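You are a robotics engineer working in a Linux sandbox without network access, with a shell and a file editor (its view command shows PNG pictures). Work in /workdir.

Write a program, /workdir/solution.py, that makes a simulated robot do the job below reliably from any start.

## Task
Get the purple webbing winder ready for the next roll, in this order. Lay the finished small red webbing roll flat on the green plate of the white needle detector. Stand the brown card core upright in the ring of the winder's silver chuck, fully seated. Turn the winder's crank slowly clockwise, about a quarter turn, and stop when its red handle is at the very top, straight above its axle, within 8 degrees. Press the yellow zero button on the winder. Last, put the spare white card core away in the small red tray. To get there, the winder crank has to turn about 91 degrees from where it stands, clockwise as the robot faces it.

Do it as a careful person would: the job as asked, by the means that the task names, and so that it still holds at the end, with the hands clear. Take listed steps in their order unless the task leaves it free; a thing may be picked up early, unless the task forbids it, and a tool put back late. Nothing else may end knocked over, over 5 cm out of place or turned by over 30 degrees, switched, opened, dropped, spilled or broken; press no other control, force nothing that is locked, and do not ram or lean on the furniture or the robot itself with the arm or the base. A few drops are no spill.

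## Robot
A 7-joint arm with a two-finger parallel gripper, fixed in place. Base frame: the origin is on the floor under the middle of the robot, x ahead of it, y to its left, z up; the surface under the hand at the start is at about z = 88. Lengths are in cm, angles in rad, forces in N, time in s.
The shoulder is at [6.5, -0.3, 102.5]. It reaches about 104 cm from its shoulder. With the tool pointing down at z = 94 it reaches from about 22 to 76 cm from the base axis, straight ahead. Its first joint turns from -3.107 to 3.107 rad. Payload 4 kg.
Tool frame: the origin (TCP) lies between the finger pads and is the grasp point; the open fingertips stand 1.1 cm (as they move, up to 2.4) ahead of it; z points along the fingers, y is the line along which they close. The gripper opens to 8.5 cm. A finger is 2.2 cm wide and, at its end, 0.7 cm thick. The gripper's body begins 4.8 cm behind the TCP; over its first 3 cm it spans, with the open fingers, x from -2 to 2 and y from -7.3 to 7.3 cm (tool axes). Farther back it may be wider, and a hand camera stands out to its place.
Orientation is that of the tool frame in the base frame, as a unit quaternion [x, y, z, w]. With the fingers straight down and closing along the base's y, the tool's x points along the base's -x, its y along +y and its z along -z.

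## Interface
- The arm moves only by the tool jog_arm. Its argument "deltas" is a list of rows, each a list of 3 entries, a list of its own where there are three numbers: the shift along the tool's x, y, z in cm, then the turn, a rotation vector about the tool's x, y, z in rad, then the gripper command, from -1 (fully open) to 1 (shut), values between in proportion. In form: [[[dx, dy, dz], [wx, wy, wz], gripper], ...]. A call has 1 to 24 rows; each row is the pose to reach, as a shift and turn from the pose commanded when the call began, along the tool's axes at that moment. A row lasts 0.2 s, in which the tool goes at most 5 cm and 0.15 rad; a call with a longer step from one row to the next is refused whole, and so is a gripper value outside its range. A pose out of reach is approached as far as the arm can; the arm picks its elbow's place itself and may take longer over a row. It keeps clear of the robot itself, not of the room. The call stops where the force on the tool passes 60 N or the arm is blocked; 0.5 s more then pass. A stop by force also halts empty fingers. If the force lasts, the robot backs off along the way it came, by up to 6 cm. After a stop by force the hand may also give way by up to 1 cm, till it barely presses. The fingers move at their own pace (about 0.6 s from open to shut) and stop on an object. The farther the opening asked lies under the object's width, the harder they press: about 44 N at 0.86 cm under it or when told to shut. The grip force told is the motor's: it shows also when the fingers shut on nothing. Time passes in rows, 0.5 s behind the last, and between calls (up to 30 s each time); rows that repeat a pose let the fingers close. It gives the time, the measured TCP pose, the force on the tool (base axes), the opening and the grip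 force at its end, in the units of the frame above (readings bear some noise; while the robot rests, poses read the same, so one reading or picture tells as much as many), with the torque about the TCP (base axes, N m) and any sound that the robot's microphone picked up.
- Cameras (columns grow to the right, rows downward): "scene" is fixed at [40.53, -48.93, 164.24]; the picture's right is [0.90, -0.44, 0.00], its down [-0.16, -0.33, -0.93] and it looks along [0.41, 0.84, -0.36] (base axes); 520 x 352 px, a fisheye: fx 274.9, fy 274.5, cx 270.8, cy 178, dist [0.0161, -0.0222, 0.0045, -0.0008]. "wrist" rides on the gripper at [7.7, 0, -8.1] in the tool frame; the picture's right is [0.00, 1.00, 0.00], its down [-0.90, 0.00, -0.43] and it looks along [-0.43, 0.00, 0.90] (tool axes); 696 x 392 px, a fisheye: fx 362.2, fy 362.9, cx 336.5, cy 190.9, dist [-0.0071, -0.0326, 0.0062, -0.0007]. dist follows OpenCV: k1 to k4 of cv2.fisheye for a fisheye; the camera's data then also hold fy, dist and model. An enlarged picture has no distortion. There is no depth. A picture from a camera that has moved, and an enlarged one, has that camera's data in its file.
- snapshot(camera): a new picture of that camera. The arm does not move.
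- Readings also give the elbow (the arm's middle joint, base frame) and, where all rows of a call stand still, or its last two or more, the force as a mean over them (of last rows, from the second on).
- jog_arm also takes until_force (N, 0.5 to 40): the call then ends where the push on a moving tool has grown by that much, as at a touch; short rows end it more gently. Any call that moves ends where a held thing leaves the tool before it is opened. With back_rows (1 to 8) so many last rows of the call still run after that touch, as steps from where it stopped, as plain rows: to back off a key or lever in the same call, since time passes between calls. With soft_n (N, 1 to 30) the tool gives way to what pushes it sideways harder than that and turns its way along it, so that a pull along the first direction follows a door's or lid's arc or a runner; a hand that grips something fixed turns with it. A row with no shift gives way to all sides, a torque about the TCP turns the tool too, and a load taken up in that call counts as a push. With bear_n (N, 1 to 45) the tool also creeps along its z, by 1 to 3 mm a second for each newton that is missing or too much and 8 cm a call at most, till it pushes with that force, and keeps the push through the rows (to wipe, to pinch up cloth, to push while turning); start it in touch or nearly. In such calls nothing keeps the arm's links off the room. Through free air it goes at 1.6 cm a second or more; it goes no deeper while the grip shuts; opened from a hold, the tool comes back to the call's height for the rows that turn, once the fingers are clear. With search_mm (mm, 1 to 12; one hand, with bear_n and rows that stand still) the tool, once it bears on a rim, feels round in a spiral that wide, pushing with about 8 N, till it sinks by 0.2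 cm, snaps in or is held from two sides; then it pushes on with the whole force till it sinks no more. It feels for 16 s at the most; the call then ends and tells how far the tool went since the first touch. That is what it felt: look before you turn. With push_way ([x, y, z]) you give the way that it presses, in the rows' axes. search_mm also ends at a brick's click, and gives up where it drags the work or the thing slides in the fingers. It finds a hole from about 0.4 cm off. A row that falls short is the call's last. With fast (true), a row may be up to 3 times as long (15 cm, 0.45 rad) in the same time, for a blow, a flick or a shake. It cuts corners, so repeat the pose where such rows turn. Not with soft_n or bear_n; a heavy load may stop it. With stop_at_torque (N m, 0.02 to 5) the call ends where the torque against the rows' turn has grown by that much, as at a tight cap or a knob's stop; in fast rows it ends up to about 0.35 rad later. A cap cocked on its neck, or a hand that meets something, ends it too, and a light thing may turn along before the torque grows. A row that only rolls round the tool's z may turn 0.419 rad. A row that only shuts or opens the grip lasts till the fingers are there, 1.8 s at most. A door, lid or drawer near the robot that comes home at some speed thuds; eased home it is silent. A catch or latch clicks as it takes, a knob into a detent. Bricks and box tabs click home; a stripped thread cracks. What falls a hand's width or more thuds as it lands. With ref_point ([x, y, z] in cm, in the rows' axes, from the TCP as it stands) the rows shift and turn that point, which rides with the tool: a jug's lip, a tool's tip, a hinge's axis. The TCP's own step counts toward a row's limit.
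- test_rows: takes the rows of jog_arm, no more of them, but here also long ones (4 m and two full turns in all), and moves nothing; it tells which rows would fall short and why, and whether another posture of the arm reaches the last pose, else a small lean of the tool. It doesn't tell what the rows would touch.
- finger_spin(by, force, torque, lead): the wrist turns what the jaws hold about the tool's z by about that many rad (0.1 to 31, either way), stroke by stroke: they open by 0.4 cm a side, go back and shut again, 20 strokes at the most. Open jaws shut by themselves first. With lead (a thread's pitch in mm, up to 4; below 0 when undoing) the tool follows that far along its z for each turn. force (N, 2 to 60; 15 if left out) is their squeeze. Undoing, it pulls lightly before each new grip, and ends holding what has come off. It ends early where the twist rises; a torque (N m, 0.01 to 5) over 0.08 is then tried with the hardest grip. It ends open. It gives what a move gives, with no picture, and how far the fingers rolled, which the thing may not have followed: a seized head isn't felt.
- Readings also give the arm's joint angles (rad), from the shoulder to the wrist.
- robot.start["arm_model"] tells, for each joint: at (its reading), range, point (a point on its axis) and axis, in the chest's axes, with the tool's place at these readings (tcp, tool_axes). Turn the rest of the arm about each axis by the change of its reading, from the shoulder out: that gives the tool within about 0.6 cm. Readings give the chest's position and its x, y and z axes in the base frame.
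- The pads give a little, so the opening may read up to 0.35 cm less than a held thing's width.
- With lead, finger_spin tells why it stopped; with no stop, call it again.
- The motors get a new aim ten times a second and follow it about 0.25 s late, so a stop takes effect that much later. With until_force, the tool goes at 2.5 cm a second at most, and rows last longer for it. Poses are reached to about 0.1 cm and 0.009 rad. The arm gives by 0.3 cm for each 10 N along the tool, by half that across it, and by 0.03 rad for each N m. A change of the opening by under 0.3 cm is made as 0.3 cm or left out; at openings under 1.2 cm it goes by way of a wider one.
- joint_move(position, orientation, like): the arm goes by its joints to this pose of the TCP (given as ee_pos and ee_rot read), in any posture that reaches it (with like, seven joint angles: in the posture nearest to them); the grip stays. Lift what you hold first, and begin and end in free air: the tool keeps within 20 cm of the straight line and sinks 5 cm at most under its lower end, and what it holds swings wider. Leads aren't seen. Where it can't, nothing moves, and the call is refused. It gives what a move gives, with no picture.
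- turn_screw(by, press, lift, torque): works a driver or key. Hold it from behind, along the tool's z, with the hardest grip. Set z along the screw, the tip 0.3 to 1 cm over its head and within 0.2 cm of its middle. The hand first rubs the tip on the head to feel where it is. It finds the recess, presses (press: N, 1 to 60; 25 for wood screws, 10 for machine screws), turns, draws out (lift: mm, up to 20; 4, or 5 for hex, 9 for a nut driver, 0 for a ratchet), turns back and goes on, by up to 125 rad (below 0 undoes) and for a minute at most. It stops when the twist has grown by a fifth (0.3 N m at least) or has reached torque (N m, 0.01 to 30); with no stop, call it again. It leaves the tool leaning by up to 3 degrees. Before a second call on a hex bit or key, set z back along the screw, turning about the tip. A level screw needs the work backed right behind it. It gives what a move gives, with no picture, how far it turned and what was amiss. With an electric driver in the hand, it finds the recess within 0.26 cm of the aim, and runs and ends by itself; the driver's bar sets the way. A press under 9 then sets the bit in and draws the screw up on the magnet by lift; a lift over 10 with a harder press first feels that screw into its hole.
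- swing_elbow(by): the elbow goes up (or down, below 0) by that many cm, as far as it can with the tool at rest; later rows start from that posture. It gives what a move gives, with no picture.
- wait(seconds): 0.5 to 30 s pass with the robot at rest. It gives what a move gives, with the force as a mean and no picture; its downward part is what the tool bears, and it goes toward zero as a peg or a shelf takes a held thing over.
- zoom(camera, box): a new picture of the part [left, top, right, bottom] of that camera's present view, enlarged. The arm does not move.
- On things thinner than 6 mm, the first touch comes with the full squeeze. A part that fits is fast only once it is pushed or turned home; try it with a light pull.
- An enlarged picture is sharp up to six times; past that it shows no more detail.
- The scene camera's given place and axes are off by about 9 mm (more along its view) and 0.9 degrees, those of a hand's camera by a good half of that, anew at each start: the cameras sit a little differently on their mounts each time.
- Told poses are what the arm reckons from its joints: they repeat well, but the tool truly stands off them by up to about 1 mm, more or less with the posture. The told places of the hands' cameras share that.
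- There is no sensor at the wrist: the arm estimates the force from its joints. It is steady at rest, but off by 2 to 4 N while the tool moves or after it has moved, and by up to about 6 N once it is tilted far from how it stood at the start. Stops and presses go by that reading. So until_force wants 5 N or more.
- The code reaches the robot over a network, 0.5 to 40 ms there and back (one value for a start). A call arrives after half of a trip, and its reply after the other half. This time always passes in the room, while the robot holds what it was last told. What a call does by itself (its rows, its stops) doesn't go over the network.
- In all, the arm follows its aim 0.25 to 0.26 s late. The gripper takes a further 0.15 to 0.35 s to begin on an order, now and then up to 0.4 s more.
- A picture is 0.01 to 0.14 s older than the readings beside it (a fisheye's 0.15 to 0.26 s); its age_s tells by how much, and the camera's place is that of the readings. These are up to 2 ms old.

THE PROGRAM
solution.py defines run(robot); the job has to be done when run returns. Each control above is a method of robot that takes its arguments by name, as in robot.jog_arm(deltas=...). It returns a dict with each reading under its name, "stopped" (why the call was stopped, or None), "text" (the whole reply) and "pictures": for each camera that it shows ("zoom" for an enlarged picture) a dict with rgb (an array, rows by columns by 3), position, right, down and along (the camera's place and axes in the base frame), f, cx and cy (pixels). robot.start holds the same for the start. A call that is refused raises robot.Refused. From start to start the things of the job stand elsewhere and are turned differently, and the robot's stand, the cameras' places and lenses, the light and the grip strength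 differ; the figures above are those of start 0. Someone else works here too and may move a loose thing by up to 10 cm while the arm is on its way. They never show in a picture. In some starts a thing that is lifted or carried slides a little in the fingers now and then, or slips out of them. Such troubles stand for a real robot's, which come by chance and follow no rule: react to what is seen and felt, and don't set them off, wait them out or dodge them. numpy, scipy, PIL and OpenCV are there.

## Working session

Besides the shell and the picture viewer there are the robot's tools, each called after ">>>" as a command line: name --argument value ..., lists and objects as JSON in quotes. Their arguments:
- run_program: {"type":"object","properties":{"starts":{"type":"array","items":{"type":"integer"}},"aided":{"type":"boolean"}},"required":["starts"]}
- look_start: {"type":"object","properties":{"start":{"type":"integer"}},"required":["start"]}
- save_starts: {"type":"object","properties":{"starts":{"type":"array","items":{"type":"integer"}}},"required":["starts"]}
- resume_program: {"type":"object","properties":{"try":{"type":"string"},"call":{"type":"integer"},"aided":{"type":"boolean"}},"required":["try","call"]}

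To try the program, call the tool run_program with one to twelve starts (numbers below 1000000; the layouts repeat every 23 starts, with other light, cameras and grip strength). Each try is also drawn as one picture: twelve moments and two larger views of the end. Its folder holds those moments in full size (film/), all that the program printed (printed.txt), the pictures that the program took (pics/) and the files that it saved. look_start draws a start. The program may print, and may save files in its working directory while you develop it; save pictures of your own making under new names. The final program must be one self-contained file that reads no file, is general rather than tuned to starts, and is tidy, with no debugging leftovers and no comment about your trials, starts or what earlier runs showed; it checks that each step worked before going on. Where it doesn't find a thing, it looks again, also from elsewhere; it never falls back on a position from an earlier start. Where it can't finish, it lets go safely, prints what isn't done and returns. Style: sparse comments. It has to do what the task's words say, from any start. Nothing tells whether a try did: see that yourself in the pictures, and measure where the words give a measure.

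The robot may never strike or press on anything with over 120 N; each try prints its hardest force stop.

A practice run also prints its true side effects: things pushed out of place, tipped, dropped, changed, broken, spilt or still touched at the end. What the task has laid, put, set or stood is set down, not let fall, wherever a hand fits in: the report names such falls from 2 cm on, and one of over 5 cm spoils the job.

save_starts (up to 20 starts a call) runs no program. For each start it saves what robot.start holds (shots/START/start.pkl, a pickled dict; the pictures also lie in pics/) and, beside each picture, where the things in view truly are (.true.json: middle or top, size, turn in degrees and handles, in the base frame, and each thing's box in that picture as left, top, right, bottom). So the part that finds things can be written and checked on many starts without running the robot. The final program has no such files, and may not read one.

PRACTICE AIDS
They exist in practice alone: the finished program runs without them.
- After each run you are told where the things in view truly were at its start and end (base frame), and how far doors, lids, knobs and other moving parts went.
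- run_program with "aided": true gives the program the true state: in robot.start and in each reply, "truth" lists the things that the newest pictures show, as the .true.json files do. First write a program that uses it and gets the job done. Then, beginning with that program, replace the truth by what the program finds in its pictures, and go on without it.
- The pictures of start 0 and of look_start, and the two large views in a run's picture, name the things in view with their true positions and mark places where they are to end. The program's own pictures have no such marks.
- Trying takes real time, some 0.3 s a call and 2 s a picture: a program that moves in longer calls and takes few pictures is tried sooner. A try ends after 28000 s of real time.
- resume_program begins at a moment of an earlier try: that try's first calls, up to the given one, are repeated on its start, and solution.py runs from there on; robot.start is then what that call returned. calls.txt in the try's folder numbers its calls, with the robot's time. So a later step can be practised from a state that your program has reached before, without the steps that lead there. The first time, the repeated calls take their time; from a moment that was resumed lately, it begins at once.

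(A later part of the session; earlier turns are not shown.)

```bash
cd /workdir && sed -n 420,620p src/40_job.py; cat src/28_room.py
```

```text
        arm.follow(line(arm.pose, near, 0.45) + line(near, pose.shifted(-1.2 * UP), 0.2), until_force=7)
        self.check_hold()
        return arm.pose.pos[2] - pose.pos[2]

    def release(self):
        (name, held, grip), arm = self.hold, self.arm
        arm.grip(grip.opening)
        self.hold = None
        self.remember(name, in_base(arm.pose, held))
        self.unsure.add(name)
        arm.move(backed(arm.pose, 4), 1.5)

    def set_down(self, spots, in_tray=False):
        """Set the held thing on one of spots(), once a look shows it and its place as planned."""
        name, arm = self.hold.name, self.arm
        for attempt in range(5):
            planned, held = spots(), self.hold.lie
            pose = self.bring(planned)
            view = self.look()
            if in_tray and (attempt == 0 or find_tray(view)):
                self.locate_tray(recent=1)
            shift = spots()[0].centre - planned[0].centre
            if (held is self.hold.lie and np.linalg.norm(shift) < 0.6
                    and np.linalg.norm(arm.pose.pos - pose.pos) < self.OVERHEAD[name] + 0.5):
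                break
        else:
            raise Mishap(f"the {name} or its place keeps moving")
        pose = pose.shifted(shift)
        above = self.lower(pose)
        if name == BROWN and 0.8 < above < 2:
            arm.follow([arm.pose] * 2, bear_n=8, search_mm=7)
            self.check_hold()
            above = arm.pose.pos[2] - pose.pos[2]
        if above > (2 if name == RED else 0.8):
            arm.move(Pose(at_height(arm.pose.pos, pose.pos[2] + self.OVERHEAD[name]), pose.axes), 1.5)
            raise Mishap(f"the {name} met something on its way down")
        self.release()

    def spare_spots(self, name, lying=False):
        """Free places on the bench near a thing, for it to stand or to lie crosswise to the arm."""
        tube, centre = TUBES[name], self.lies[name].centre
        grid = level_grid(at_height(centre, BENCH + (tube.outer if lying else tube.height / 2)), 30, 5).reshape(-1, 3)
        room = self.room.distance(grid, [name, "bench"]) - tube.outer
        merits = np.minimum(room, 9) - 0.1 * np.linalg.norm(grid - centre, axis=1)
        return [Lie(grid[i], heading(self.arm.bearing(grid[i]) + side) if lying else UP)
                for i in np.argsort(-merits)[:6] if room[i] > 3 for side in ((90, -90) if lying else (0,))]

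    def put(self, name, spots, in_tray=False):
        """Take a thing to one of spots(); one that cannot go straight there is moved to where it can."""
        for places in (spots, partial(self.spare_spots, name), partial(self.spare_spots, name, name != RED)):
            try:
                if not self.hold:
                    self.take(name, places())
                return self.set_down(places, in_tray and places is spots)
            except NoWay:
                continue
        raise NoWay(f"there is no room to move the {name}")

    def let_go(self):
        """Set down whatever is held, on the bench or else right below, and lift the hand clear."""
        arm = self.arm
        with suppress(Failed):
            if self.hold:
                self.set_down(partial(self.spare_spots, self.hold.name))
        with suppress(Failed):
            if self.hold:
                arm.move(Pose(at_height(arm.pose.pos, BENCH), arm.pose.axes), 0.45, until_force=7)
                self.release()
            arm.move(arm.within_reach(Pose(at_height(arm.pose.pos, max(arm.pose.pos[2], BENCH + 28)), arm.pose.axes)))


class Job(Carrier):
    def __init__(self, robot):
        super().__init__(robot)
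        self.zeroed = False
        self.steps = [("laying the red roll on the green plate", self.roll_is_laid, self.lay_roll),
                      ("seating the brown core in the chuck", self.core_is_seated, self.seat_core),
                      ("turning the crank's handle to the top", self.crank_is_up, self.turn_crank),
                      ("pressing the zero button", lambda: self.zeroed, self.press_zero),
                      ("putting the white core in the red tray", self.core_is_stowed, self.stow_core)]
        self.open_steps = self.steps

    def roll_is_laid(self):
        (middle, yaw, size), (centre, axis) = self.plate, self.lies[RED]
        local = (centre - middle) @ turn("z", yaw)
        return slant(axis) < 5 and abs(local[2] - ROLL.height / 2) < 0.6 and all(abs(local[:2]) < size / 2 - ROLL.outer)

    def lay_roll(self):
        middle, yaw, size = self.plate
        self.put(RED, lambda: [Lie(middle + ROLL.height / 2 * UP - nearer * heading(yaw), UP)
                               for nearer in (2, 4, 6, 0) if nearer + ROLL.outer + 1 < size[0] / 2])

    def core_is_seated(self):
        (centre, axis), seat = self.lies[BROWN], self.winder.seat
        return slant(axis) < 6 and apart(centre, seat) < 0.8 and abs(centre[2] - seat[2]) < 0.5

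    def seat_core(self):
        winder = self.winder
        if not self.hold and apart(self.lies[BROWN].centre, winder.seat) > PLATTER_RADIUS + CORE.height:
            chuck = self.search("chuck", lambda view: find_chuck(view, winder.chuck), winder.seat - 2 * UP)
            self.note_winder(chuck, winder.button)
        self.unsure.add(CRANK)
        self.put(BROWN, lambda: [Lie(self.winder.seat, UP)])

    def crank_is_up(self):
        return abs(self.crank - 90) < 4

    def plan_stroke(self, stroke):
        """Rows to the handle, then along its arc; the hand rolls with it so that the pads need not slide."""
        winder, options = self.winder, []
        steps = np.linspace(0, stroke, int(abs(stroke) / 1.95) + 2)
        for lean, tilt, x in product((0, 12, -12, 24, -24), (15, 25, 5), (-12.8, -14.2, -15.6)):
            arc = [backed(Pose(winder.handle(self.crank + turned, x),
                               winder.axes @ turn("x", lean + turned - stroke / 2) @ hand(0, tilt)), 0.3)
                   for turned in steps]
            way_in, way_out = ([backed(pose, by) for by in np.linspace(8, 0, 6)] for pose in (arc[0], arc[-1]))
            if self.arm.reaches(arc[::6] + way_in[:1] + way_out[:1]):
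                gap = min(self.room.clearance(hand_balls(4.5), way_in, ["handle"]),
                          self.room.clearance(hand_balls(4.5), arc[::6] + way_out, ["handle", CRANK]))
                if gap > 0:
                    options.append((min(gap, 1.0) - 0.005 * (abs(lean) + abs(tilt - 15)), way_in, arc))
        if not options:
            raise NoWay("there is no room to turn the crank")
        return max(options, key=lambda option: option[0])[1:]

    def turn_crank(self):
        arm, stroke = self.arm, float(np.clip(90 - self.crank, -100, 100))
        way_in, arc = self.plan_stroke(stroke)
        self.zeroed, arm.opening = False, 4.5
        self.unsure.add(CRANK)
        self.travel(way_in[0])
        if arm.follow(way_in[1:] + way_in[-1:]):
            arm.grip(1.6)
        turned = arm.holds(2 * HANDLE.outer) and arm.follow(arc[1:])
        arm.grip(4.5)
        arm.move(backed(arm.pose, 8), 1.6)
        if not turned:
            raise Mishap("the crank was not turned all the way")
        self.note_crank(self.crank + stroke)

    def press_zero(self):
        arm, winder = self.arm, self.winder
        for tilt in (25, 35, 45, 55):
            axes = hand(arm.bearing(winder.button), tilt)
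            touch = Pose(winder.button - axes @ [-1.0, 0, tip_reach(0)], axes)
            if arm.posture(touch.shifted(4 * UP)):
                break
        arm.opening = 0
        self.travel(touch.shifted(3 * UP))
        arm.move(touch.shifted(0.6 * UP))
        arm.follow(line(arm.pose, touch.shifted(-0.9 * UP), 0.15), until_force=8)
        self.zeroed = "click" in arm.now["text"]
        arm.move(touch.shifted(4 * UP), 2)
        if not self.zeroed:
            button = self.search("zero button", lambda view: find_button(view, winder.chuck), winder.button)
            self.note_winder(winder.chuck, button)
            raise Mishap("the zero button did not click")

    def core_is_stowed(self):
        local = (self.lies[WHITE].centre - self.tray[0]) @ turn("z", self.tray[1])
        return local[2] < 4.2 and all(abs(local[:2]) < TRAY_SIZE[:2] / 2 - 2)

    def stow_core(self):
        def spots():
            foot, yaw = self.tray
            return [Lie(foot + (TRAY_WALL + CORE.height / 2) * UP + aside * heading(yaw), UP)
                    for aside in (0, 1.5, -1.5)]

        self.unsure |= {TRAY, BROWN, CRANK}
        self.put(WHITE, spots, in_tray=True)

    def work(self):
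        """Do the first step that is not seen to be done, until none is left."""
        self.survey()
        for _ in range(20):
            try:
                if not self.hold:
                    self.take_stock()
                    self.open_steps = [step for step in self.steps if not step[1]()]
                if not self.open_steps:
                    return
                self.open_steps[0][2]()
            except Mishap as mishap:
                print(f"Trying again: {mishap}.")
                self.doubt_surroundings()
        raise Failed("too many tries went wrong")


def run(robot):
    job = Job(robot)
    try:
        job.work()
    except Failed as failure:
        job.let_go()
        print(f"Gave up: {failure}. Not done: {'; '.join(step[0] for step in job.open_steps) or 'the last check'}.")


def outside(gaps):
    """Signed distance from a body, given the signed gaps along its square directions."""
    return np.linalg.norm(np.maximum(gaps, 0), axis=-1) + np.minimum(gaps.max(-1), 0)


def box_solid(origin, yaw, low, high):
    axes, middle, half = turn("z", yaw), np.add(high, low) / 2, np.subtract(high, low) / 2
    return lambda points: outside(abs((points - origin) @ axes - middle) - half)


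def rod_solid(centre, axis, radius, length):
    def distance(points):
        along = (points - centre) @ axis
        across = np.linalg.norm(points - centre - along[..., None] * axis, axis=-1)
        return outside(np.stack([across - radius, abs(along) - length / 2], -1))
    return distance


def tray_solids(foot, yaw):
    x, y, z = TRAY_SIZE / [2, 2, 1]
    t = TRAY_WALL
    return [box_solid(foot, yaw, low, high) for low, high in (
        ((-x, -y, 0), (x, y, t)), ((-x, -y, 0), (t - x, y, z)), ((x - t, -y, 0), (x, y, z)),
        ((-x, -y, 0), (x, t - y, z)), ((-x, y - t, 0), (x, y, z)))]


def detector_solids(middle, yaw, size):
    x, y = size / 2 + 2.5
    return [box_solid(middle, yaw, (-x, -y, -PLATE_TOP), (x, y, 0)),
            box_solid(middle, yaw, (x - 2.5, -y, -PLATE_TOP), (x + 15, y, PANEL_HEIGHT))]


class Winder:
    def __init__(self, chuck, button):
        self.chuck, self.button, self.yaw = chuck, button, direction(button - chuck)
        self.axes = turn("z", self.yaw)
        self.seat = chuck + (PLATTER_TOP + CORE.height / 2) * UP

    def point(self, local):
        return self.chuck + self.axes @ local

    def handle(self, angle, x=HANDLE_X, reach=CRANK_LENGTH):
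        return self.point(turn("x", angle) @ [x, reach, 0] + AXLE_HEIGHT * UP)

    def solids(self):
        return [box_solid(self.chuck, self.yaw, *box) for box in WINDER_BOXES] + [
            rod_solid(self.chuck + top / 2 * UP, UP, radius, top)
            for radius, top in ((PLATTER_RADIUS, PLATTER_TOP), (RING_OUTER, RING_TOP))]

    def crank_solids(self, angle):
        """The handle, then the crank's arm and hub."""
        ahead = self.axes[:, 0]
        return [rod_solid(self.handle(angle), ahead, HANDLE.outer, HANDLE.height)] + [
            rod_solid(self.handle(angle, CRANK_X, reach), ahead, radius, 2.0)
            for reach, radius in ((0, 2.0), (2.5, 1.3), (4.2, 1.3), (CRANK_LENGTH, 1.3))]


class Room:
    """What the hand has to keep off: named solids, and whatever hides the bench's wood."""

    STEP = 0.5

    def __init__(self, middle):
        self.grid = level_grid(at_height(middle, BENCH), 80, self.STEP)
        self.free = np.zeros(self.grid.shape[:2], bool)
        self.solids = {"bench": [lambda points: points[..., 2] - BENCH], "clutter": [self.clutter]}
        self.mark_free(self.free)

    def mark_free(self, cells):
        self.free = self.free | cells
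        self.gaps = self.STEP * cv2.distanceTransform(
            grow(grow(self.free, 3), -3).astype(np.uint8), cv2.DIST_L2, cv2.DIST_MASK_PRECISE)

    def gap(self, points):
        cells = np.round((points - self.grid[0, 0])[..., :2] / self.STEP).astype(int).clip(0, len(self.grid) - 1)
        return self.gaps[cells[..., 0], cells[..., 1]]

    def clutter(self, points):
        return outside(np.stack([self.gap(points) - self.STEP, points[..., 2] - BENCH - CLUTTER_TOP], -1))

    def note(self, view):
        wood, seen = view.flatten(self.grid, colour_mask(view.rgb, "brown").astype(np.uint8))
        self.mark_free((wood > 0) & seen & (np.linalg.norm(self.grid - view.pos, axis=-1) < 65))

    def put(self, name, solids):
        self.solids[name] = solids
        self.mark_free(np.min([solid(self.grid) for solid in solids], 0) < 1.8)

    def distance(self, points, but=()):
        return np.min([solid(points) for name, solids in self.solids.items() if name not in but
                       for solid in solids], 0)

    def clearance(self, balls, poses, but=()):
        """The least gap that these balls, riding on the tool, leave over the poses."""
        return (self.distance(np.stack([pose.carry(balls[:, :3]) for pose in poses]), but) - balls[:, 3]).min()
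```

```bash
cd /workdir && cat src/20_view.py
```

```text
def grow(mask, radius):
    """Dilate a mask by so many pixels, or erode it if the radius is negative."""
    disc = cv2.getStructuringElement(cv2.MORPH_ELLIPSE, (2 * abs(radius) + 1,) * 2)
    return (cv2.dilate if radius > 0 else cv2.erode)(mask.astype(np.uint8), disc) > 0


def colour_mask(rgb, name):
    hsv = cv2.cvtColor(cv2.GaussianBlur(rgb, (0, 0), 0.7).astype(np.float32) / 255, cv2.COLOR_RGB2HSV)
    hue, sat, val = np.moveaxis(hsv, -1, 0)
    centre, width, least_sat, least_val = {"red": (0, 13, 0.45, 0.1), "yellow": (47, 11, 0.55, 0.4),
                                           "green": (158, 30, 0.3, 0.15), "brown": (28, 13, 0.27, 0.05)}[name]
    return (abs(wrap(hue - centre)) < width) & (sat > least_sat) & (val > least_val)


def blobs(mask, least):
    """The mask's connected parts of at least so many pixels, largest first."""
    _, labels, stats, _ = cv2.connectedComponentsWithStats(mask.astype(np.uint8))
    areas = stats[1:, cv2.CC_STAT_AREA]
    return [labels == i + 1 for i in np.argsort(-areas) if areas[i] >= least]


class View:
    """A picture of the hand camera; mount corrects the camera's told place (shift, turn; tool axes)."""

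    def __init__(self, picture, tool, opening, mount):
        self.picture, self.tool, self.opening = picture, tool, opening
        self.rgb = np.ascontiguousarray(picture["rgb"], np.uint8)
        self.smooth = cv2.GaussianBlur(self.rgb.astype(np.float32), (0, 0), 0.7)
        self.focal = np.array([picture["f"], picture.get("fy", picture["f"])], float)
        self.middle = np.array([picture["cx"], picture["cy"]], float)
        self.angles = np.linspace(0, 1.35, 700)
        if picture.get("model") == "fisheye":
            self.radii = self.angles * np.polyval([*picture["dist"][::-1], 1], self.angles ** 2)
        else:
            self.radii = np.tan(self.angles)
        self.remount(mount)

    def placed(self, mount):
        told = np.array([self.picture[k] for k in ("right", "down", "along")], float).T
        return (np.array(self.picture["position"], float) + self.tool.axes @ mount[:3],
                Rot.from_rotvec(self.tool.axes @ mount[3:]).as_matrix() @ told)

    def remount(self, mount):
        self.pos, self.axes = self.placed(mount)
        self.clear = ~grow(grow(self.rgb.max(-1) < 6, -4), 8)
        self.clear[:2] = self.clear[-2:] = self.clear[:, :2] = self.clear[:, -2:] = False
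        for points, radius in finger_parts(self.opening):
            self.hide(self.tool.carry(points), radius + (0.2 if mount.any() else 0.9))

    def hide(self, points, margin):
        self.clear &= ~self.cover(points, margin)

    def cover(self, points, margin=0.0):
        """The pixels that the convex body with these corners takes up."""
        hull = cv2.convexHull(np.round(self.project(points)).astype(np.int32))
        mask = cv2.fillConvexPoly(np.zeros(self.rgb.shape[:2], np.uint8), hull, 1)
        if margin:
            cv2.polylines(mask, [hull], True, 1, int(2 * margin / self.pixel_size(points.mean(0))) + 1)
        return mask > 0

    def pixel_size(self, point):
        return np.linalg.norm(point - self.pos) / self.focal[0]

    def project(self, points, mount=None):
        pos, axes = (self.pos, self.axes) if mount is None else self.placed(mount)
        v = (np.asarray(points, float) - pos) @ axes
        r = np.maximum(np.hypot(v[..., 0], v[..., 1]), 1e-9)
        bent = np.interp(np.arctan2(r, v[..., 2]), self.angles, self.radii)
        return self.middle + self.focal * v[..., :2] * (bent / r)[..., None]

    def straighten(self, points):
        """Like project, for a lens without distortion."""
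        v = (points - self.pos) @ self.axes
        return self.focal[0] * v[:, :2] / np.maximum(v[:, 2:], 0.1)

    def on_level(self, pixels, z, mount=None):
        """Where the pixels' rays meet the height z."""
        pos, axes = (self.pos, self.axes) if mount is None else self.placed(mount)
        m = (np.asarray(pixels, float) - self.middle) / self.focal
        r = np.maximum(np.linalg.norm(m, axis=-1), 1e-9)
        t = np.interp(r, self.radii, self.angles)
        rays = np.concatenate([m * (np.sin(t) / r)[..., None], np.cos(t)[..., None]], -1) @ axes.T
        return pos + rays * ((z - pos[2]) / np.minimum(rays[..., 2], -1e-3))[..., None]

    def read(self, pixels, image=None):
        """Colours (or values of image) at a 2-d array of pixels, and which of them are in clear view."""
        uv = np.asarray(pixels, np.float32)
        values = cv2.remap(self.smooth if image is None else image, uv, None, cv2.INTER_LINEAR)
        return values, cv2.remap(self.clear.astype(np.uint8), uv, None, cv2.INTER_NEAREST) > 0

    def flatten(self, grid, image=None):
        return self.read(self.project(grid), image)

    def sees(self, points):
        return self.flatten(np.atleast_2d(points)[None])[1][0]


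def level_grid(centre, half, step):
    offsets = np.arange(-half, half + step / 2, step)
    x, y = np.meshgrid(offsets, offsets, indexing="ij")
    return np.asarray(centre, float) + np.stack([x, y, np.zeros_like(x)], -1)


def grain_matches(a, b, grid):
    """Pixels of two views that show the same spots of the bench's grain."""
    patch, search = 14, 22
    flats = []
    for view in (a, b):
        rgb, seen = view.flatten(grid)
        grey = np.log(rgb.mean(-1) + 10)
        wood = grow(grow(colour_mask(rgb.astype(np.uint8), "brown"), 8), -8)
        flats.append((cv2.GaussianBlur(grey, (0, 0), 1) - cv2.GaussianBlur(grey, (0, 0), 8), seen & wood))
    usable = grow(flats[0][1] & flats[1][1], -patch)
    edge = patch + search + 1
    usable[:edge] = usable[-edge:] = usable[:, :edge] = usable[:, -edge:] = False
    spots = cv2.goodFeaturesToTrack(flats[0][0], 150, 0.01, 10, mask=usable.astype(np.uint8), blockSize=15)
    here, there = [], []
    for j, i in np.zeros((0, 2), int) if spots is None else spots[:, 0].astype(int):
        likeness = cv2.matchTemplate(flats[1][0][i - edge:i + edge + 1, j - edge:j + edge + 1],
                                     flats[0][0][i - patch:i + patch + 1, j - patch:j + patch + 1],
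                                     cv2.TM_CCOEFF_NORMED)
        u, v = np.unravel_index(likeness.argmax(), likeness.shape)
        if likeness[u, v] > 0.75 and 0 < min(u, v) and max(u, v) < len(likeness) - 1:
            shift = [k - search - 1 + (c[0] - c[2]) / min(2 * (c[0] + c[2] - 2 * c[1]), -1e-9)
                     for k, c in ((u, likeness[u - 1:u + 2, v]), (v, likeness[u, v - 1:v + 2]))]
            here.append(grid[i, j])
            there.append(grid[i, j] + np.array([*shift, 0]) * (grid[1, 0, 0] - grid[0, 0, 0]))
    return a.project(np.reshape(here, (-1, 3))), b.project(np.reshape(there, (-1, 3)))


def finger_outline(views):
    """Each pixel's signed distance from the open fingers: they alone are without colour in every view."""
    chroma = np.max([np.ptp(view.smooth, axis=-1) for view in views], 0)
    fingers = (chroma < 0.5 * np.median(chroma)).astype(np.uint8)
    out, inside = (cv2.distanceTransform(mask, cv2.DIST_L2, 5) for mask in (1 - fingers, fingers))
    return cv2.GaussianBlur(out - inside, (0, 0), 0.8)


def calibrate(views, centre):
    """The camera's mount error that fits the fingers' outline and makes the views agree on the grain.

    Also returns whether it does so well.
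    """
    mount, grid = np.zeros(6), level_grid(at_height(centre, BENCH), 42, 0.16)
    outline, pad = finger_outline(views), np.vstack([np.linspace(a, b, 6) for a, b in PAD_EDGES])
    pads = views[0].tool.carry(np.vstack([pad, pad * [1, -1, 1]]))

    def pad_gaps(x):
        return map_coordinates(outline, views[0].project(pads, x)[:, ::-1].T, order=1, mode="nearest")

    def grain_gaps(x):
        return np.vstack([a.on_level(p, BENCH, x) - b.on_level(q, BENCH, x) for a, b, p, q in pairs])[:, :2]

    for stages in (((0, 0.4), (0.05, 0.4)), ((0.15, 0.4), (0.15, 0.1))):
        pairs = [(a, b, *grain_matches(a, b, grid)) for i, a in enumerate(views) for b in views[:i]]
        for weight, scale in stages:
            mount = least_squares(lambda x: np.r_[grain_gaps(x).ravel(), weight * pad_gaps(x), 0.1 * x[:3], 5 * x[3:]],
                                  mount, loss="cauchy", f_scale=scale, x_scale=[1, 1, 1, 0.02, 0.02, 0.02]).x
        for view in views:
            view.remount(mount)
    agreeing = (np.linalg.norm(grain_gaps(mount), axis=1) < 0.3).sum()
    return mount, agreeing > 40 and np.median(abs(pad_gaps(mount))) < 2


def hull_distance(corners, points):
    """Signed distance of 2-d points from the convex hull of the corners."""
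    hull = corners[cv2.convexHull(corners.astype(np.float32), returnPoints=False).ravel()]
    edges = np.roll(hull, -1, 0) - hull
    normals = edges[:, ::-1] * [1, -1] / np.maximum(np.linalg.norm(edges, axis=1, keepdims=True), 1e-9)
    return (points @ normals.T - (hull * normals).sum(1)).max(1)


def fit_outline(shown, body, guesses):
    """Fit the convex body(x) to coloured patches, given as (view, patch) pairs.

    Returns x and the shares of the body's outline that are in view and that run along a patch's border.
    """
    borders = []
    for view, patch in shown:
        contours = cv2.findContours(patch.astype(np.uint8), cv2.RETR_EXTERNAL, cv2.CHAIN_APPROX_NONE)[0]
        pixels = np.vstack([c[:, 0] for c in contours] + [np.zeros((0, 2), int)])
        pixels = pixels[grow(view.clear, -1)[pixels[:, 1], pixels[:, 0]]]
        if len(pixels) < 15:
            return Fit(np.array(guesses[0], float), 0.0, 0.0)
        borders.append((view, view.straighten(view.on_level(pixels, view.pos[2] - 10))))

    def misses(x):
        corners = body(x)
        return np.concatenate([hull_distance(view.straighten(corners), border[::2]) + 0.5 for view, border in borders])

    fits = []
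    for x in guesses:
        for scale in (6, 1.5):
            fit = least_squares(misses, x, loss="cauchy", f_scale=scale, x_scale="jac", max_nfev=25)
            x = fit.x
        fits.append(fit)
    x = min(fits, key=lambda fit: fit.cost).x
    corners, shares = body(x), []
    for view, border in borders:
        ring = corners[cv2.convexHull(view.straighten(corners).astype(np.float32), returnPoints=False).ravel()]
        outline = np.vstack([np.linspace(a, b, int(np.linalg.norm(b - a) / 0.3) + 1, endpoint=False)
                             for a, b in zip(ring, np.roll(ring, -1, 0))])
        seen = view.sees(outline)
        gaps = np.linalg.norm(view.straighten(outline)[:, None] - border, axis=-1).min(1)
        shares.append([seen.mean(), (seen & (gaps < max(2.5, 0.3 / view.pixel_size(corners.mean(0))))).mean()])
    return Fit(x, *np.mean(shares, 0))


def trace(view, edge, reach):
    """Along an expected edge: the strongest one within reach, its normal, and where it is found and in view."""
    steps = np.linspace(-reach, reach, 33)
    pixels = view.project(edge.points[:, None] + steps[:, None] * edge.outward[:, None])
    rgb, seen = view.read(pixels)
    seen = seen.all(1) & edge.shows
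    slope = np.gradient(np.log(rgb + 25), axis=1)
    slope = slope.mean(-1) if edge.dark_inside else np.linalg.norm(slope, axis=-1) / np.sqrt(3)
    slope = cv2.GaussianBlur(slope, (5, 3), 0) * (1 - 0.4 * (steps / reach) ** 2)
    best, rows = slope.argmax(1), np.arange(len(pixels))
    stride = pixels[:, 17] - pixels[:, 16]
    length = np.maximum(np.linalg.norm(stride, axis=1), 1e-9)
    found = seen & (best > 0) & (best < 32) & (slope[rows, best] > 0.008 * length)
    return pixels[rows, best], stride / length[:, None], found, seen


def fit_edges(views, edges, x, reaches=(0.55, 0.4, 0.3)):
    """Fit the expected edges(x, eye) to those in the views; returns like fit_outline."""
    def misses(x):
        return np.concatenate([
            ((view.project(edge.points) - pixels) * normal).sum(1)[found]
            * min(1.0, view.pixel_size(edge.points[0]) / 0.08)
            for view, row in zip(views, traces) for edge, (pixels, normal, found, _) in zip(edges(x, view.pos), row)])

    x = np.array(x, float)
    for reach in reaches:
        expected = [edges(x, view.pos) for view in views]
        traces = [[trace(view, edge, reach) for edge in row] for view, row in zip(views, expected)]
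        gaps = misses(x)
        if len(gaps) < 20:
            return Fit(x, 0.0, 0.0)
        slopes = np.array([misses(x + 0.01 * d) - gaps for d in np.eye(len(x))]) / 0.01
        step = np.zeros(len(x))
        for scale in reach * np.array([12, 6, 4, 3, 3]):
            weighted = slopes / (1 + ((gaps + step @ slopes) / scale) ** 2)
            step = -np.linalg.solve(weighted @ slopes.T + 8 * np.eye(len(x)), weighted @ gaps)
        x = x + step
    total = sum(np.sum(edge.shows * np.ones(EDGE_POINTS)) for row in expected for edge in row)
    return Fit(x, sum(seen.sum() for row in traces for *_, seen in row) / total, (abs(misses(x)) < 1).sum() / total)


def ring_scores(view, grid, axis):
    """For each point of a grid: by how much nearly all of a core's end face there outshines its hole."""
    bright = np.log(view.smooth.mean(-1) + 15)
    u, v = circle(np.zeros(3), 1.0, axis, 4)[:2]
    middle, along_u, along_v = [p.astype(np.float32) for p in (
        view.project(grid), *((view.project(grid + w) - view.project(grid - w)) / 2 for w in (u, v)))]
    rises = []
    for c, s, _ in heading(np.arange(0, 360, 18)):
        (hole, a), (face, b) = [view.read(middle + float(r * c) * along_u + float(r * s) * along_v, bright)
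                                for r in (CORE.inner - 0.4, (CORE.inner + CORE.outer) / 2)]
        rises.append(np.where(a & b, face - hole, 9))
    rises = np.sort(rises, 0)
    count = (rises < 9).sum(0)
    sight = view.pos - grid
    facing = sight @ axis > 0.35 * np.linalg.norm(sight, axis=-1)
    return np.where(facing & (count >= 11), np.take_along_axis(rises, count[None] // 4, 0)[0], -9)


def lump_scores(view, grid):
    """For each point of a grid: how fully sharp edges enclose a plain patch of a core's size round it."""
    step = grid[1, 0, 0] - grid[0, 0, 0]
    rgb, seen = view.flatten(grid)
    slope = np.linalg.norm(np.gradient(np.log(rgb + 25), axis=(0, 1)), axis=(0, 3))
    sharp = (slope - cv2.GaussianBlur(slope, (0, 0), 0.6 / step)).clip(0, 0.03) / 0.03 * seen
    radii = np.linalg.norm(level_grid([0, 0, 0], 4, step), axis=-1)
    ring, disc = (part / part.sum() for part in (abs(radii - CORE.outer - 0.5) < step, radii < CORE.outer - 0.7))
    return (cv2.filter2D(cv2.dilate(sharp, np.ones((round(1.4 / step),) * 2)), -1, ring)
            - cv2.filter2D(4 * sharp + ~seen, -1, disc))


def peaks(scores, least, most):
    tops = np.argwhere((scores >= cv2.dilate(scores, np.ones((11, 11)))) & (scores > least))
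    return sorted(map(tuple, tops), key=lambda p: -scores[p])[:most]
```

```bash
cd /workdir && cat src/25_find.py; cat dev/mock.py dev/mock_fall.py dev/main3.py dev/rec.py dev/main2.py
```

```text
def patches(view, colour, z, least, most):
    """Patches of a colour, each with its points at the height z, whose area there lies in the range."""
    for patch in blobs(colour_mask(view.rgb, colour) & view.clear, 20):
        points = view.on_level(np.argwhere(patch)[:, ::-1], z)[:, :2].astype(np.float32)
        if least < cv2.contourArea(cv2.convexHull(points)) < most and apart(points.mean(0), view.pos) < 70:
            yield patch, points


def best_fit(fits, least_seen, least_met):
    return max((fit for fit in fits if fit.good(least_seen, least_met)), key=lambda fit: fit.met, default=None)


def find_roll(view, z):
    """The roll, lying flat with its middle at the height z."""
    def body(x):
        return cylinder(ROLL, Lie(at_height(x, z), UP))

    fit = best_fit([fit_outline([(view, patch)], body, [points.mean(0)])
                    for patch, points in patches(view, "red", z, 45, 220)], 0.5, 0.7)
    return fit and Lie(at_height(fit.x, z), UP)


def find_tray(view):
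    """The tray's foot and yaw."""
    def body(x):
        return box_corners(at_height(x, BENCH), x[2], TRAY_SIZE)

    fits = []
    for patch, points in patches(view, "red", BENCH + TRAY_SIZE[2] / 2, 70, 450):
        middle, _, yaw = cv2.minAreaRect(points)
        fits.append(fit_outline([(view, patch)], body, [[*middle, yaw + k] for k in (0, 45, 90, 135)]))
    fit = best_fit(fits, 0.55, 0.8)
    return fit and (at_height(fit.x, BENCH), fit.x[2])


def find_plate(view):
    """The middle, yaw and size of what shows of the green plate; its x points away from the robot."""
    for _, points in patches(view, "green", BENCH + PLATE_TOP, 450, 1400):
        (x, y), size, yaw = cv2.minAreaRect(points)
        quarters = round((direction([x, y]) - yaw) / 90)
        if min(size) > 18 and max(size) < 45:
            return np.array([x, y, BENCH + PLATE_TOP]), yaw + 90 * quarters, np.roll(size, quarters)
    return None


def find_button(view, chuck):
    """The top of the yellow button behind the chuck, whose foot on the bench is given."""
    top = chuck[2] + BUTTON_TOP

    def body(x):
        return cylinder(BUTTON, Lie(at_height(x, top - BUTTON.height), UP))

    fit = best_fit([fit_outline([(view, patch)], body, [points.mean(0)])
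                    for patch, points in patches(view, "yellow", top, 2, 9)
                    if abs(apart(points.mean(0), chuck) - BUTTON_X) < 2], 0.8, 0.7)
    return fit and at_height(fit.x, top)


def find_chuck(view, near):
    """The foot of the bare chuck's axis on the bench."""
    def rims(x, eye):
        return [rim(x + top * UP, radius) for radius, top in (
            (PLATTER_RADIUS, PLATTER_TOP), (RING_OUTER, RING_TOP), (RING_INNER, RING_TOP))]

    fits = [fit_edges([view], rims, start, (0.35, 0.25, 0.25)) for start in (near, *circle(near, 0.5, n=6))]
    fit = best_fit([fit for fit in fits if abs(fit.x[2] - near[2]) < 0.7], 0.7, 0.55)
    return fit and at_height(fit.x, near[2])


def find_handle(views, winder):
    """The crank's angle, clockwise from the robot's left, from two views or more."""
    def body(x):
        return cylinder(HANDLE, Lie(winder.handle(*x), winder.axes[:, 0]))

    reds = [colour_mask(view.rgb, "red") & view.clear for view in views]
    covers = {angle: [view.cover(body([angle])) for view in views] for angle in range(-90, 270, 10)}
    likely = sorted(covers, key=lambda a: -sum((r & c).sum() / (c.sum() + 50) for r, c in zip(reds, covers[a])))
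    fits = [fit_outline([(view, red & grow(cover, 8)) for view, red, cover in zip(views, reds, covers[angle])],
                        body, [[angle, HANDLE_X, CRANK_LENGTH]]) for angle in likely[:4]]
    fit = best_fit([fit for fit in fits if abs(fit.x[2] - CRANK_LENGTH) < 0.8], 0.6, 0.6)
    return fit and float(fit.x[0])


def tube_edges(tube, lie, eye):
    """The inner and outer rim of the end that faces the eye, then the rest of the tube's outline."""
    axis = lie.axis * np.copysign(1, (eye - lie.centre) @ lie.axis)
    near = lie.centre + tube.height / 2 * axis
    facing, aside = unit(eye - near) @ axis, np.cross(axis, eye - near) + 1e-9
    frame = np.array([np.cross(unit(aside), axis), unit(aside), axis])
    visible = np.degrees(np.arccos(min(tube.outer / np.linalg.norm(aside), 1)))

    def flank(outward):
        """How wide the tube's side looks next to these points of the rim."""
        return tube.height * (outward @ (eye - near) - tube.outer) / np.linalg.norm(eye - near)

    t = np.linspace(-0.9, 0.9, EDGE_POINTS // 4)
    ones = np.ones(len(t))
    angles = np.r_[180 + t * (180 - visible) if facing > 0 else t * visible, t * visible, ones * visible, -ones * visible]
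    radial, heights = heading(angles) @ frame, np.r_[ones, -ones, t, t] * tube.height / 2
    points = lie.centre + tube.outer * radial + heights[:, None] * axis
    outward = np.cross(np.vstack([np.cross(axis, radial[:2 * len(t)]), [axis] * 2 * len(t)]), eye - points)
    # the roll's face does not stand out against its side, so only its outline counts
    least, most = (0.7, np.inf) if tube == CORE else (0.1, 0.1)
    shows = np.r_[ones * facing < 0.3, flank(radial[len(t):2 * len(t)]) > least, np.r_[ones, ones] * facing < 0.8]
    hole, face = rim(near, tube.inner, axis), rim(near, tube.outer, axis)
    return [hole._replace(shows=facing >= 0.3, dark_inside=tube == CORE),
            face._replace(shows=(facing >= 0.3) & (flank(face.outward) <= most)),
            Edge(points, outward / np.linalg.norm(outward, axis=1, keepdims=True), shows)]


def warmth(rgb):
    return np.log((rgb[..., 0] + 1) / (rgb[..., 2] + 1))


def core_kind(view, lie, wood):
    """Which core shows there, if any; wood is the warmth of the bench's colour."""
    hole, face = tube_edges(CORE, lie, view.pos)[:2]
    lying = slant(lie.axis) > 60
    card = rim(lie.centre, 1.2, unit(view.pos - lie.centre)).points if lying else (hole.points + face.points) / 2
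    rgb, seen = view.flatten(np.stack([card, hole.points - 0.4 * hole.outward]))
    if seen.all(0).mean() < 0.4:
        return None
    card, inside = rgb[:, seen.all(0)] + 1
    colour = np.median(card, 0)
    if np.median(abs(np.log(card / colour)).max(1)) > 0.28 or not lying and np.median(np.log(card / inside)) < 0.5:
        return None
    return BROWN if -0.33 < warmth(colour) - wood < 0.15 else WHITE if -0.8 < warmth(colour) - wood < 0 else None


def find_cores(view, z, wood):
    """The cores that stand with their middles at the height z, as (kind, lie), the clearest first."""
    grid = level_grid(view.on_level(view.middle, z + CORE.height / 2), 42, 0.3)
    found = []
    for spot in peaks(ring_scores(view, grid, UP), 0.1, 8):
        fit = fit_edges([view], lambda x, eye: tube_edges(CORE, Lie(at_height(x, z), UP), eye)[:2], grid[spot][:2])
        lie = Lie(at_height(fit.x, z), UP)
        kind = fit.good(0.45, 0.66) and core_kind(view, lie, wood)
        if kind:
            found.append((fit.met, kind, lie))
    return [(kind, lie) for _, kind, lie in sorted(found, key=lambda f: -f[0])]


def nudged(lie, x):
    return Lie(lie.centre + x[:3], upright_to(lie.axis) @ unit(np.r_[x[3:], 5]))


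def measure_tube(views, tube, guess):
    """Fit a tube's whole lie to views that show it near the guess."""
    def edges(x, eye):
        return tube_edges(tube, nudged(guess, x), eye)

    # a core's outer rim is left out of the wide search: from afar it is easily taken for the inner one
    rough = fit_edges(views, lambda x, eye: edges(x, eye)[::2 if tube == CORE else 1], np.zeros(5), (0.9, 0.8, 0.6))
    starts = [np.zeros(5), rough.x] if rough.good(0.3, 0.4) else [np.zeros(5)]
    fit = max((fit_edges(views, edges, x, (0.45, 0.35, 0.3)) for x in starts), key=lambda fit: fit.met)
    return fit._replace(x=nudged(guess, fit.x))


def roll_guesses(view):
    """Rough lies of whatever looks like the roll, at any height and slant."""
    for patch, _ in patches(view, "red", BENCH + 8, 25, 400):
        guess = Lie(view.on_level(np.argwhere(patch).mean(0)[::-1], BENCH + 8), UP)
        for lean in (np.zeros(3), *circle(0, 4.5, n=4)):
            fit = fit_outline([(view, patch)], lambda x: cylinder(ROLL, nudged(guess, x)), [[0, 0, 0, *lean[:2]]])
            if fit.good(0.4, 0.6):
                yield nudged(guess, fit.x)


def core_guesses(view):
    """Rough lies of whatever looks like a core, standing or leaning at any height, or on its side."""
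    def grid_at(height, step):
        return level_grid(view.on_level(view.middle, BENCH + height), view.pos[2] - BENCH - height, step)

    axes = [UP, *(unit(UP + lean) for lean in circle(0, 0.55, n=6))]
    for height in (6, 12, 17):
        grid = grid_at(height, 0.35)
        scores = np.array([ring_scores(view, grid, axis) for axis in axes])
        for i, j in peaks(scores.max(0), 0.25, 3):
            for k in {0, *np.argsort(-scores[:, i, j])[:2]}:
                yield Lie(grid[i, j] - CORE.height / 2 * axes[k], axes[k])
    for height in (3, 14):
        grid = grid_at(height, 0.16)
        for spot in peaks(lump_scores(view, grid), 0.6, 10):
            for yaw in range(0, 180, 30):
                yield Lie(grid[spot], heading(yaw))
exec(open('/workdir/dev/off.py').read())
sys.path.insert(0,'/workdir/dev'); from layouts import L
import time,traceback,io,contextlib
class Bot:
    class Refused(Exception): pass
    def __init__(s,n):
        s.start=pickle.load(open(f'/workdir/shots/{n}/start.pkl','rb')); s.now=dict(s.start); s.rows=0; s.calls=0; s.bad=0; s.width=None; s.held=None
    def reply(s,p,R,w,text=''):
        s.now={'ee_pos':list(p),'ee_rot':list(Rot.from_matrix(R).as_quat()),'grip_width':w,'stopped':None,'text':text,'gripper_force':10 if s.width else 0,'joint angles':[0]*7,'elbow':[0,0,200]}; s.calls+=1; return s.now
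    def joint_move(s,position,orientation,like): return s.reply(position,Rot.from_quat(orientation).as_matrix(),s.now['grip_width'])
    def jog_arm(s,deltas,until_force=None,**k):
        p0=np.array(s.now['ee_pos']); R0=Rot.from_quat(s.now['ee_rot']).as_matrix(); p,R=p0,R0; j=s.job
        assert 1<=len(deltas)<=24
        for d,w,g in deltas:
            p2=p0+R0@d; R2=R0@Rot.from_rotvec(w).as_matrix()
            assert np.linalg.norm(p2-p)<=5 and Rot.from_matrix(R.T@R2).magnitude()<=.15,(np.linalg.norm(p2-p),Rot.from_matrix(R.T@R2).magnitude())
            p,R=p2,R2; s.rows+=1
            if s.calls>2 and not j.arm.posture(Pose(p,R)): s.bad+=1
            if until_force and j.hold and in_base(Pose(p,R),j.hold.lie).centre[2]<s.floor(j,in_base(Pose(p,R),j.hold.lie).centre)+.1:
                r=s.reply(p,R,s.now['grip_width']); r['stopped']='force'; return r
        w=(1-g)*4.25
        if w<.01 or abs(w-1.6)<.01 or abs(w-4.92)<.01 or abs(w-5.2)<.01:
            if s.width is None:
                s.width=w+.1 if w>4 else 2.6 if w>1 else 3.6 if np.linalg.norm(p-s.T[RED].centre)<5 else .8 if min(np.linalg.norm(p-s.T[k].centre) for k in (BROWN,WHITE))<4 else 0
                if 1<w<4: s.crank=90
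            w=s.width
        else:
            if s.width and j.hold: s.T[j.hold.name]=in_base(Pose(p,R),j.hold.lie)
            s.width=None
        return s.reply(p,R,w,'heard: click' if until_force and w==0 else '')
    def floor(s,j,c): return 95.55 if j.hold.name==RED else 102.15 if apart(c,j.winder.seat)<2 else 91.1 if apart(c,j.tray[0])<3 else 90.75
class FV:
    smooth=rgb=np.full((4,4,3),(170,120,70),np.uint8); clear=np.ones((4,4),bool)
    def __init__(s,tool): s.tool=tool; s.pos=tool.carry(CAMERA_PLACE)
    def hide(s,*a): pass
    def remount(s,*a): pass
def setup(n,lay):
    g=globals(); bot=Bot(n); c=at_height(lay['chuck'],88)
    bot.T={k:Lie(p,UP) for k,p in {RED:c+13.85*UP,BROWN:at_height(lay['cores'][0],90.75),WHITE:at_height(lay['cores'][1],90.75)}.items()}; bot.crank=-1.1
    g['calibrate']=lambda *a:(np.zeros(6),True)
    g['find_roll']=lambda *a:bot.T[RED]
    g['find_button']=lambda *a:c+[15,0,16.9]
    g['find_plate']=lambda *a:(c+[16,-45,6.3],0.,np.array([26.5,38.5]))
    g['find_tray']=lambda *a:(at_height(lay['tray'][0],88),lay['tray'][1])
    g['find_chuck']=lambda *a:c
    g['find_handle']=lambda *a:bot.crank
    g['find_cores']=lambda *a:[(k,bot.T[k]) for k in(BROWN,WHITE)]
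    g['measure_tube']=lambda v,t,guess:Fit(guess,1,1) if len(v)==1 else Fit(bot.T[bot.asked],1,1)
    def suspects(job,name,view): bot.asked=name; yield bot.T[name]
    Scout.suspects=suspects
    Arm.look=lambda s,m:FV(s.pose)
    def note(room,view):
        if room.free.any(): return
        q=room.grid-c; x,y=q[...,0],q[...,1]
        room.mark_free((x>-32)&(y>-72)&~((x>-2)&(x<34)&(y>20)&(y<45))&~((abs(x+19)<8.5)&(abs(y-40)<6.5)))
    Room.note=note
    job=Job(bot); bot.job=job; bot.notes=[]
    pg=job.plan_grip
    def plan(name,spots):
        g,rows=pg(name,spots); p=job.arm.polar(g.pose)
        bot.notes.append(f'{name[0]}{"G" if g.squeeze else ""} y{p[3]:.0f} t{p[4]:.0f} l{p[5]:.0f} gap{job.room.clearance(hand_balls(g.opening),[g.pose,backed(g.pose,2)],[name]):.1f} as{apart(rows[-1].pos,g.pose.pos):.1f}'); return g,rows
    job.plan_grip=plan
    return bot,job
def go(bot,job):
    out=io.StringIO(); t=time.time()
    try:
        with contextlib.redirect_stdout(out): job.work()
        r='ok'
    except Exception as e: r='FAIL '+repr(e)+str([f.name for f in traceback.extract_tb(e.__traceback__)][2:])
    return f"{r} rows {bot.rows} calls {bot.calls} bad {bot.bad} {time.time()-t:.0f}s {' | '.join(bot.notes[:3])} {set(out.getvalue().splitlines()) or ''}"
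def nominal(n):
    return f'{n} '+go(*setup(n,L[n]))
if __name__=='__main__':
    from multiprocessing import Pool
    with Pool(2) as p:
        for o in p.imap(nominal,[*map(int,sys.argv[1:])] or range(23)): print(o)
exec(open('/workdir/dev/mock.py').read().split("if __name__")[0])
def case(a):
    kind,seed=a; rng=np.random.default_rng(seed); n=int(rng.integers(23))
    bot,job=setup(n,L[n]); job.survey(); c=job.winder.chuck; room=job.room
    name=RED if kind.startswith('roll') else [BROWN,WHITE][seed%2] if kind!='ring' and kind!='onring' else BROWN
    tube=TUBES[name]
    def setlie(k,l): bot.T[k]=l; job.remember(k,l)
    if name!=RED: setlie(RED,Lie(job.plate[0]+[-3,0,1.25],UP))
    if name==WHITE: setlie(BROWN,Lie(job.winder.seat,UP)); bot.crank=90; job.note_crank(90); job.zeroed=True
    for _ in range(5000):
        if kind=='lying':
            p=c+[rng.uniform(-29,8),rng.uniform(-30,25),2.6]; lie=Lie(p,heading(rng.uniform(0,360))); but=[name,'bench']
        elif kind=='upright':
            p=c+[rng.uniform(-29,8),rng.uniform(-30,25),2.75]; lie=Lie(p,UP); but=[name,'bench']
        elif kind=='ring':
            d=heading(rng.uniform(0,360)); t=np.radians(rng.uniform(8,26)); ax=UP*np.cos(t)+d*np.sin(t)
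            lie=Lie(job.winder.seat-d*rng.uniform(-1,1)+UP*(2.6*np.sin(t)+2.75*(np.cos(t)-1)),ax); break
        elif kind=='onring':
            lie=Lie(c+heading(rng.uniform(0,360))*rng.uniform(0,1)+UP*rng.uniform(14.3,15.2),heading(rng.uniform(0,360))); break
        elif kind=='roll':
            t=np.radians(rng.uniform(0,20)); ax=UP*np.cos(t)+heading(rng.uniform(0,360))*np.sin(t)
            lie=Lie(c+[rng.uniform(-6,14),rng.uniform(-26,-10),1.25+5.47*np.sin(t)],ax); but=[name,'bench']
        elif kind=='rollsteep':
            t=np.radians(rng.uniform(25,50)); ax=UP*np.cos(t)+heading(rng.choice([90,-90])+rng.uniform(-20,20))*np.sin(t)
            lie=Lie(c+[rng.uniform(-6,14),rng.uniform(-26,-10),1.25*np.cos(t)+5.47*np.sin(t)],ax); but=[name,'bench']
        g=room.clearance(tube_balls(tube,lie),[Pose(np.zeros(3),np.eye(3))],but)
        if g>0 and room.distance(lie.centre,but)>1 and (g<3 or rng.random()<.3) and (kind!='rollsteep' or g<.3): break
    setlie(name,lie); job.survey=lambda:None
    import signal; signal.signal(signal.SIGALRM,lambda *a:1/0); signal.alarm(60)
    return kind,f'{seed} L{n} {name[0]} {lie.centre-c} ax {lie.axis} '+go(bot,job)
from multiprocessing import Pool
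kinds=sys.argv[2:]; N=int(sys.argv[1]); cnt={}
with Pool(2) as p:
    for k,o in p.imap_unordered(case,[(k,s) for k in kinds for s in range(int(os.environ.get('FROM',0)),N)]):
        ok=' ok ' in o; cnt.setdefault(k,[]).append(ok)
        if not ok or os.environ.get('ALL'): print(k,o[:520],flush=True)
print({k:f'{sum(v)}/{len(v)}' for k,v in cnt.items()})
_run=run
_mt=measure_tube
def measure_tube(views,tube,guess):
    f=_mt(views,tube,guess)
    if len(views)>1: _pairs.append((round(f.met/max(f.seen,.01),2),round(f.seen,2)))
    return f
_pairs=[]
_ex=Scout.examine
def examine(s,name):
    n=len(s.arm.robot.log); _pairs.clear(); _ex(s,name)
    l=s.lies[name]; print(' ex',name[0],l.centre,'s%.0f'%slant(l.axis),'v',len(s.arm.robot.log)-n,'best',*(max(_pairs) if _pairs else ''))
Scout.examine=examine
_mc=Scout.measure_crank
def measure_crank(s,views=()):
    n=len(s.arm.robot.log); _mc(s,views); print(' crank %.1f v%d'%(s.crank,len(s.arm.robot.log)-n))
Scout.measure_crank=measure_crank
def run(robot):
    np.set_printoptions(precision=1,suppress=True,legacy='1.25')
    robot=Rec(robot)
    try: _run(robot)
    finally: robot.save()

import pickle as _pk
class Rec:
    """dev: records snapshots with the last reading"""
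    def __init__(s, robot):
        s._r=robot; s.start=robot.start; s.Refused=robot.Refused; s.log=[]; s.last=robot.start; s.tag=''
    def __getattr__(s, name):
        f=getattr(s._r,name)
        def g(**k):
            r=f(**k)
            if name in('snapshot','zoom'): s.log.append((s.tag,s.last,r))
            elif 'ee_pos' in r:
                s.last=r
                extra=[x for x in r['text'].split('\n') if x.split(':')[0] not in ('time_s','ee_pos','ee_rot','wrist_force','torque','grip_width','gripper_force','joint angles','elbow','chest position','chest axes',"joints allow a turn about the tool's z of")]
                s.trace.append((name,len(k.get('deltas',[])),{a:b for a,b in k.items() if a!='deltas'},r['time_s'],r['ee_pos'],r['wrist_force'],r['grip_width'],r['joint angles'],extra,len(s.log),[(t['name'][-4:],t['centre'],t.get('tilt')) for t in r.get('truth',[]) if t['name'] in('card core','small webbing roll','red tray')]))
                s.states.append((r['time_s'],r['ee_pos'],r['ee_rot'],r['grip_width'],r.get('truth',[])))
            return r
        return g
    trace=[]; states=[]
    def save(s):
        _pk.dump(s.log,open('log.pkl','wb'))
        _pk.dump(s.states,open('states.pkl','wb'))
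        open('trace.txt','w').write('\n'.join(' '.join(map(str,t)) for t in s.trace))
def T(r,name): return [t for t in r.get('truth',[]) if t['name']==name]
def dev_drop(job, goal, frac, keep=4):
    arm=job.arm
    rows=job.route(arm.pose,goal)
    z=max(r.pos[2] for r in rows)
    top=[i for i,r in enumerate(rows) if r.pos[2]>z-0.1]
    k=int(top[0]+frac*(top[-1]-top[0]))
    if k>14: arm.follow(rows[:k-10]); rows=rows[k-10:]; k=10
    rows=rows[:k+keep]
    pos,axes=arm.pose
    g=lambda o: float(np.clip(1-2*o/8.5,-1,1))
    d=[[(axes.T@(p-pos)).tolist(),Rot.from_matrix(axes.T@r).as_rotvec().tolist(),g(0) if i<k-2 else g(job.hold.opening)] for i,(p,r) in enumerate(rows)]
    arm.now=arm.robot.jog_arm(deltas=d); arm.opening=job.hold.opening; job.hold=None
def dev_views(job,name,near):
    job.arm.opening=0
    job.arm.robot.tag=name
    for st in ((near,30,0,30),(near,30,-60,45),(near,30,60,45),(near,30,0,60)):
        try: job.look_at(*st)
        except Failed as e: print(e)
    job.arm.robot.tag=''
def run(robot):
    robot=Rec(robot); job=Job(robot); arm=job.arm
    np.set_printoptions(precision=2,suppress=True)
    rng=np.random.default_rng(int(robot.start['pictures']['wrist']['rgb'].sum()))
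    try:
        job.survey()
        middle, yaw, size = job.plate
        spots = [middle + ROLL.height / 2 * UP - k * heading(yaw) for k in (2, 4, 6)]
        job.take(RED,spots)
        goal=job.placings(RED,job.hold.lie,job.hold.opening,arm.pose.axes,spots)[0][1].shifted(2.5*UP)
        f=rng.choice([0.08,0.15,0.22,0.5,0.55,0.6]); print('frac',f)
        dev_drop(job,goal,f,3)
        dev_views(job,RED,at_height(arm.pose.pos,91))
        # lay the brown core on its side
        job.take(BROWN,[job.winder.seat])
        for _ in range(300):
            p=job.winder.point([rng.uniform(-24,-14),rng.uniform(-30,30),5.0]); ax=hand(arm.bearing(p)+rng.uniform(-80,80),68)
            goal=Pose(p-ax@job.hold.lie.centre,ax)
            if arm.posture(goal,1) and job.room.clearance(job.balls(),[goal])>0.8:
                try: job.travel(goal); break
                except NoWay: pass
        arm.grip(3.2); arm.move(backed(arm.pose,6),1.5); job.hold=None
        dev_views(job,BROWN,at_height(p,91))
        job.take(WHITE,[job.tray[0]+3.1*UP])
        p=job.winder.point([rng.uniform(-12,5),rng.uniform(-10,10),20])
        job.travel(Pose(p,hand(arm.bearing(p),15)))
        arm.grip(3.2); job.hold=None
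        dev_views(job,WHITE,at_height(p,94))
    except Failed as e:
        print('FAILED',e)
    finally: robot.save()
```

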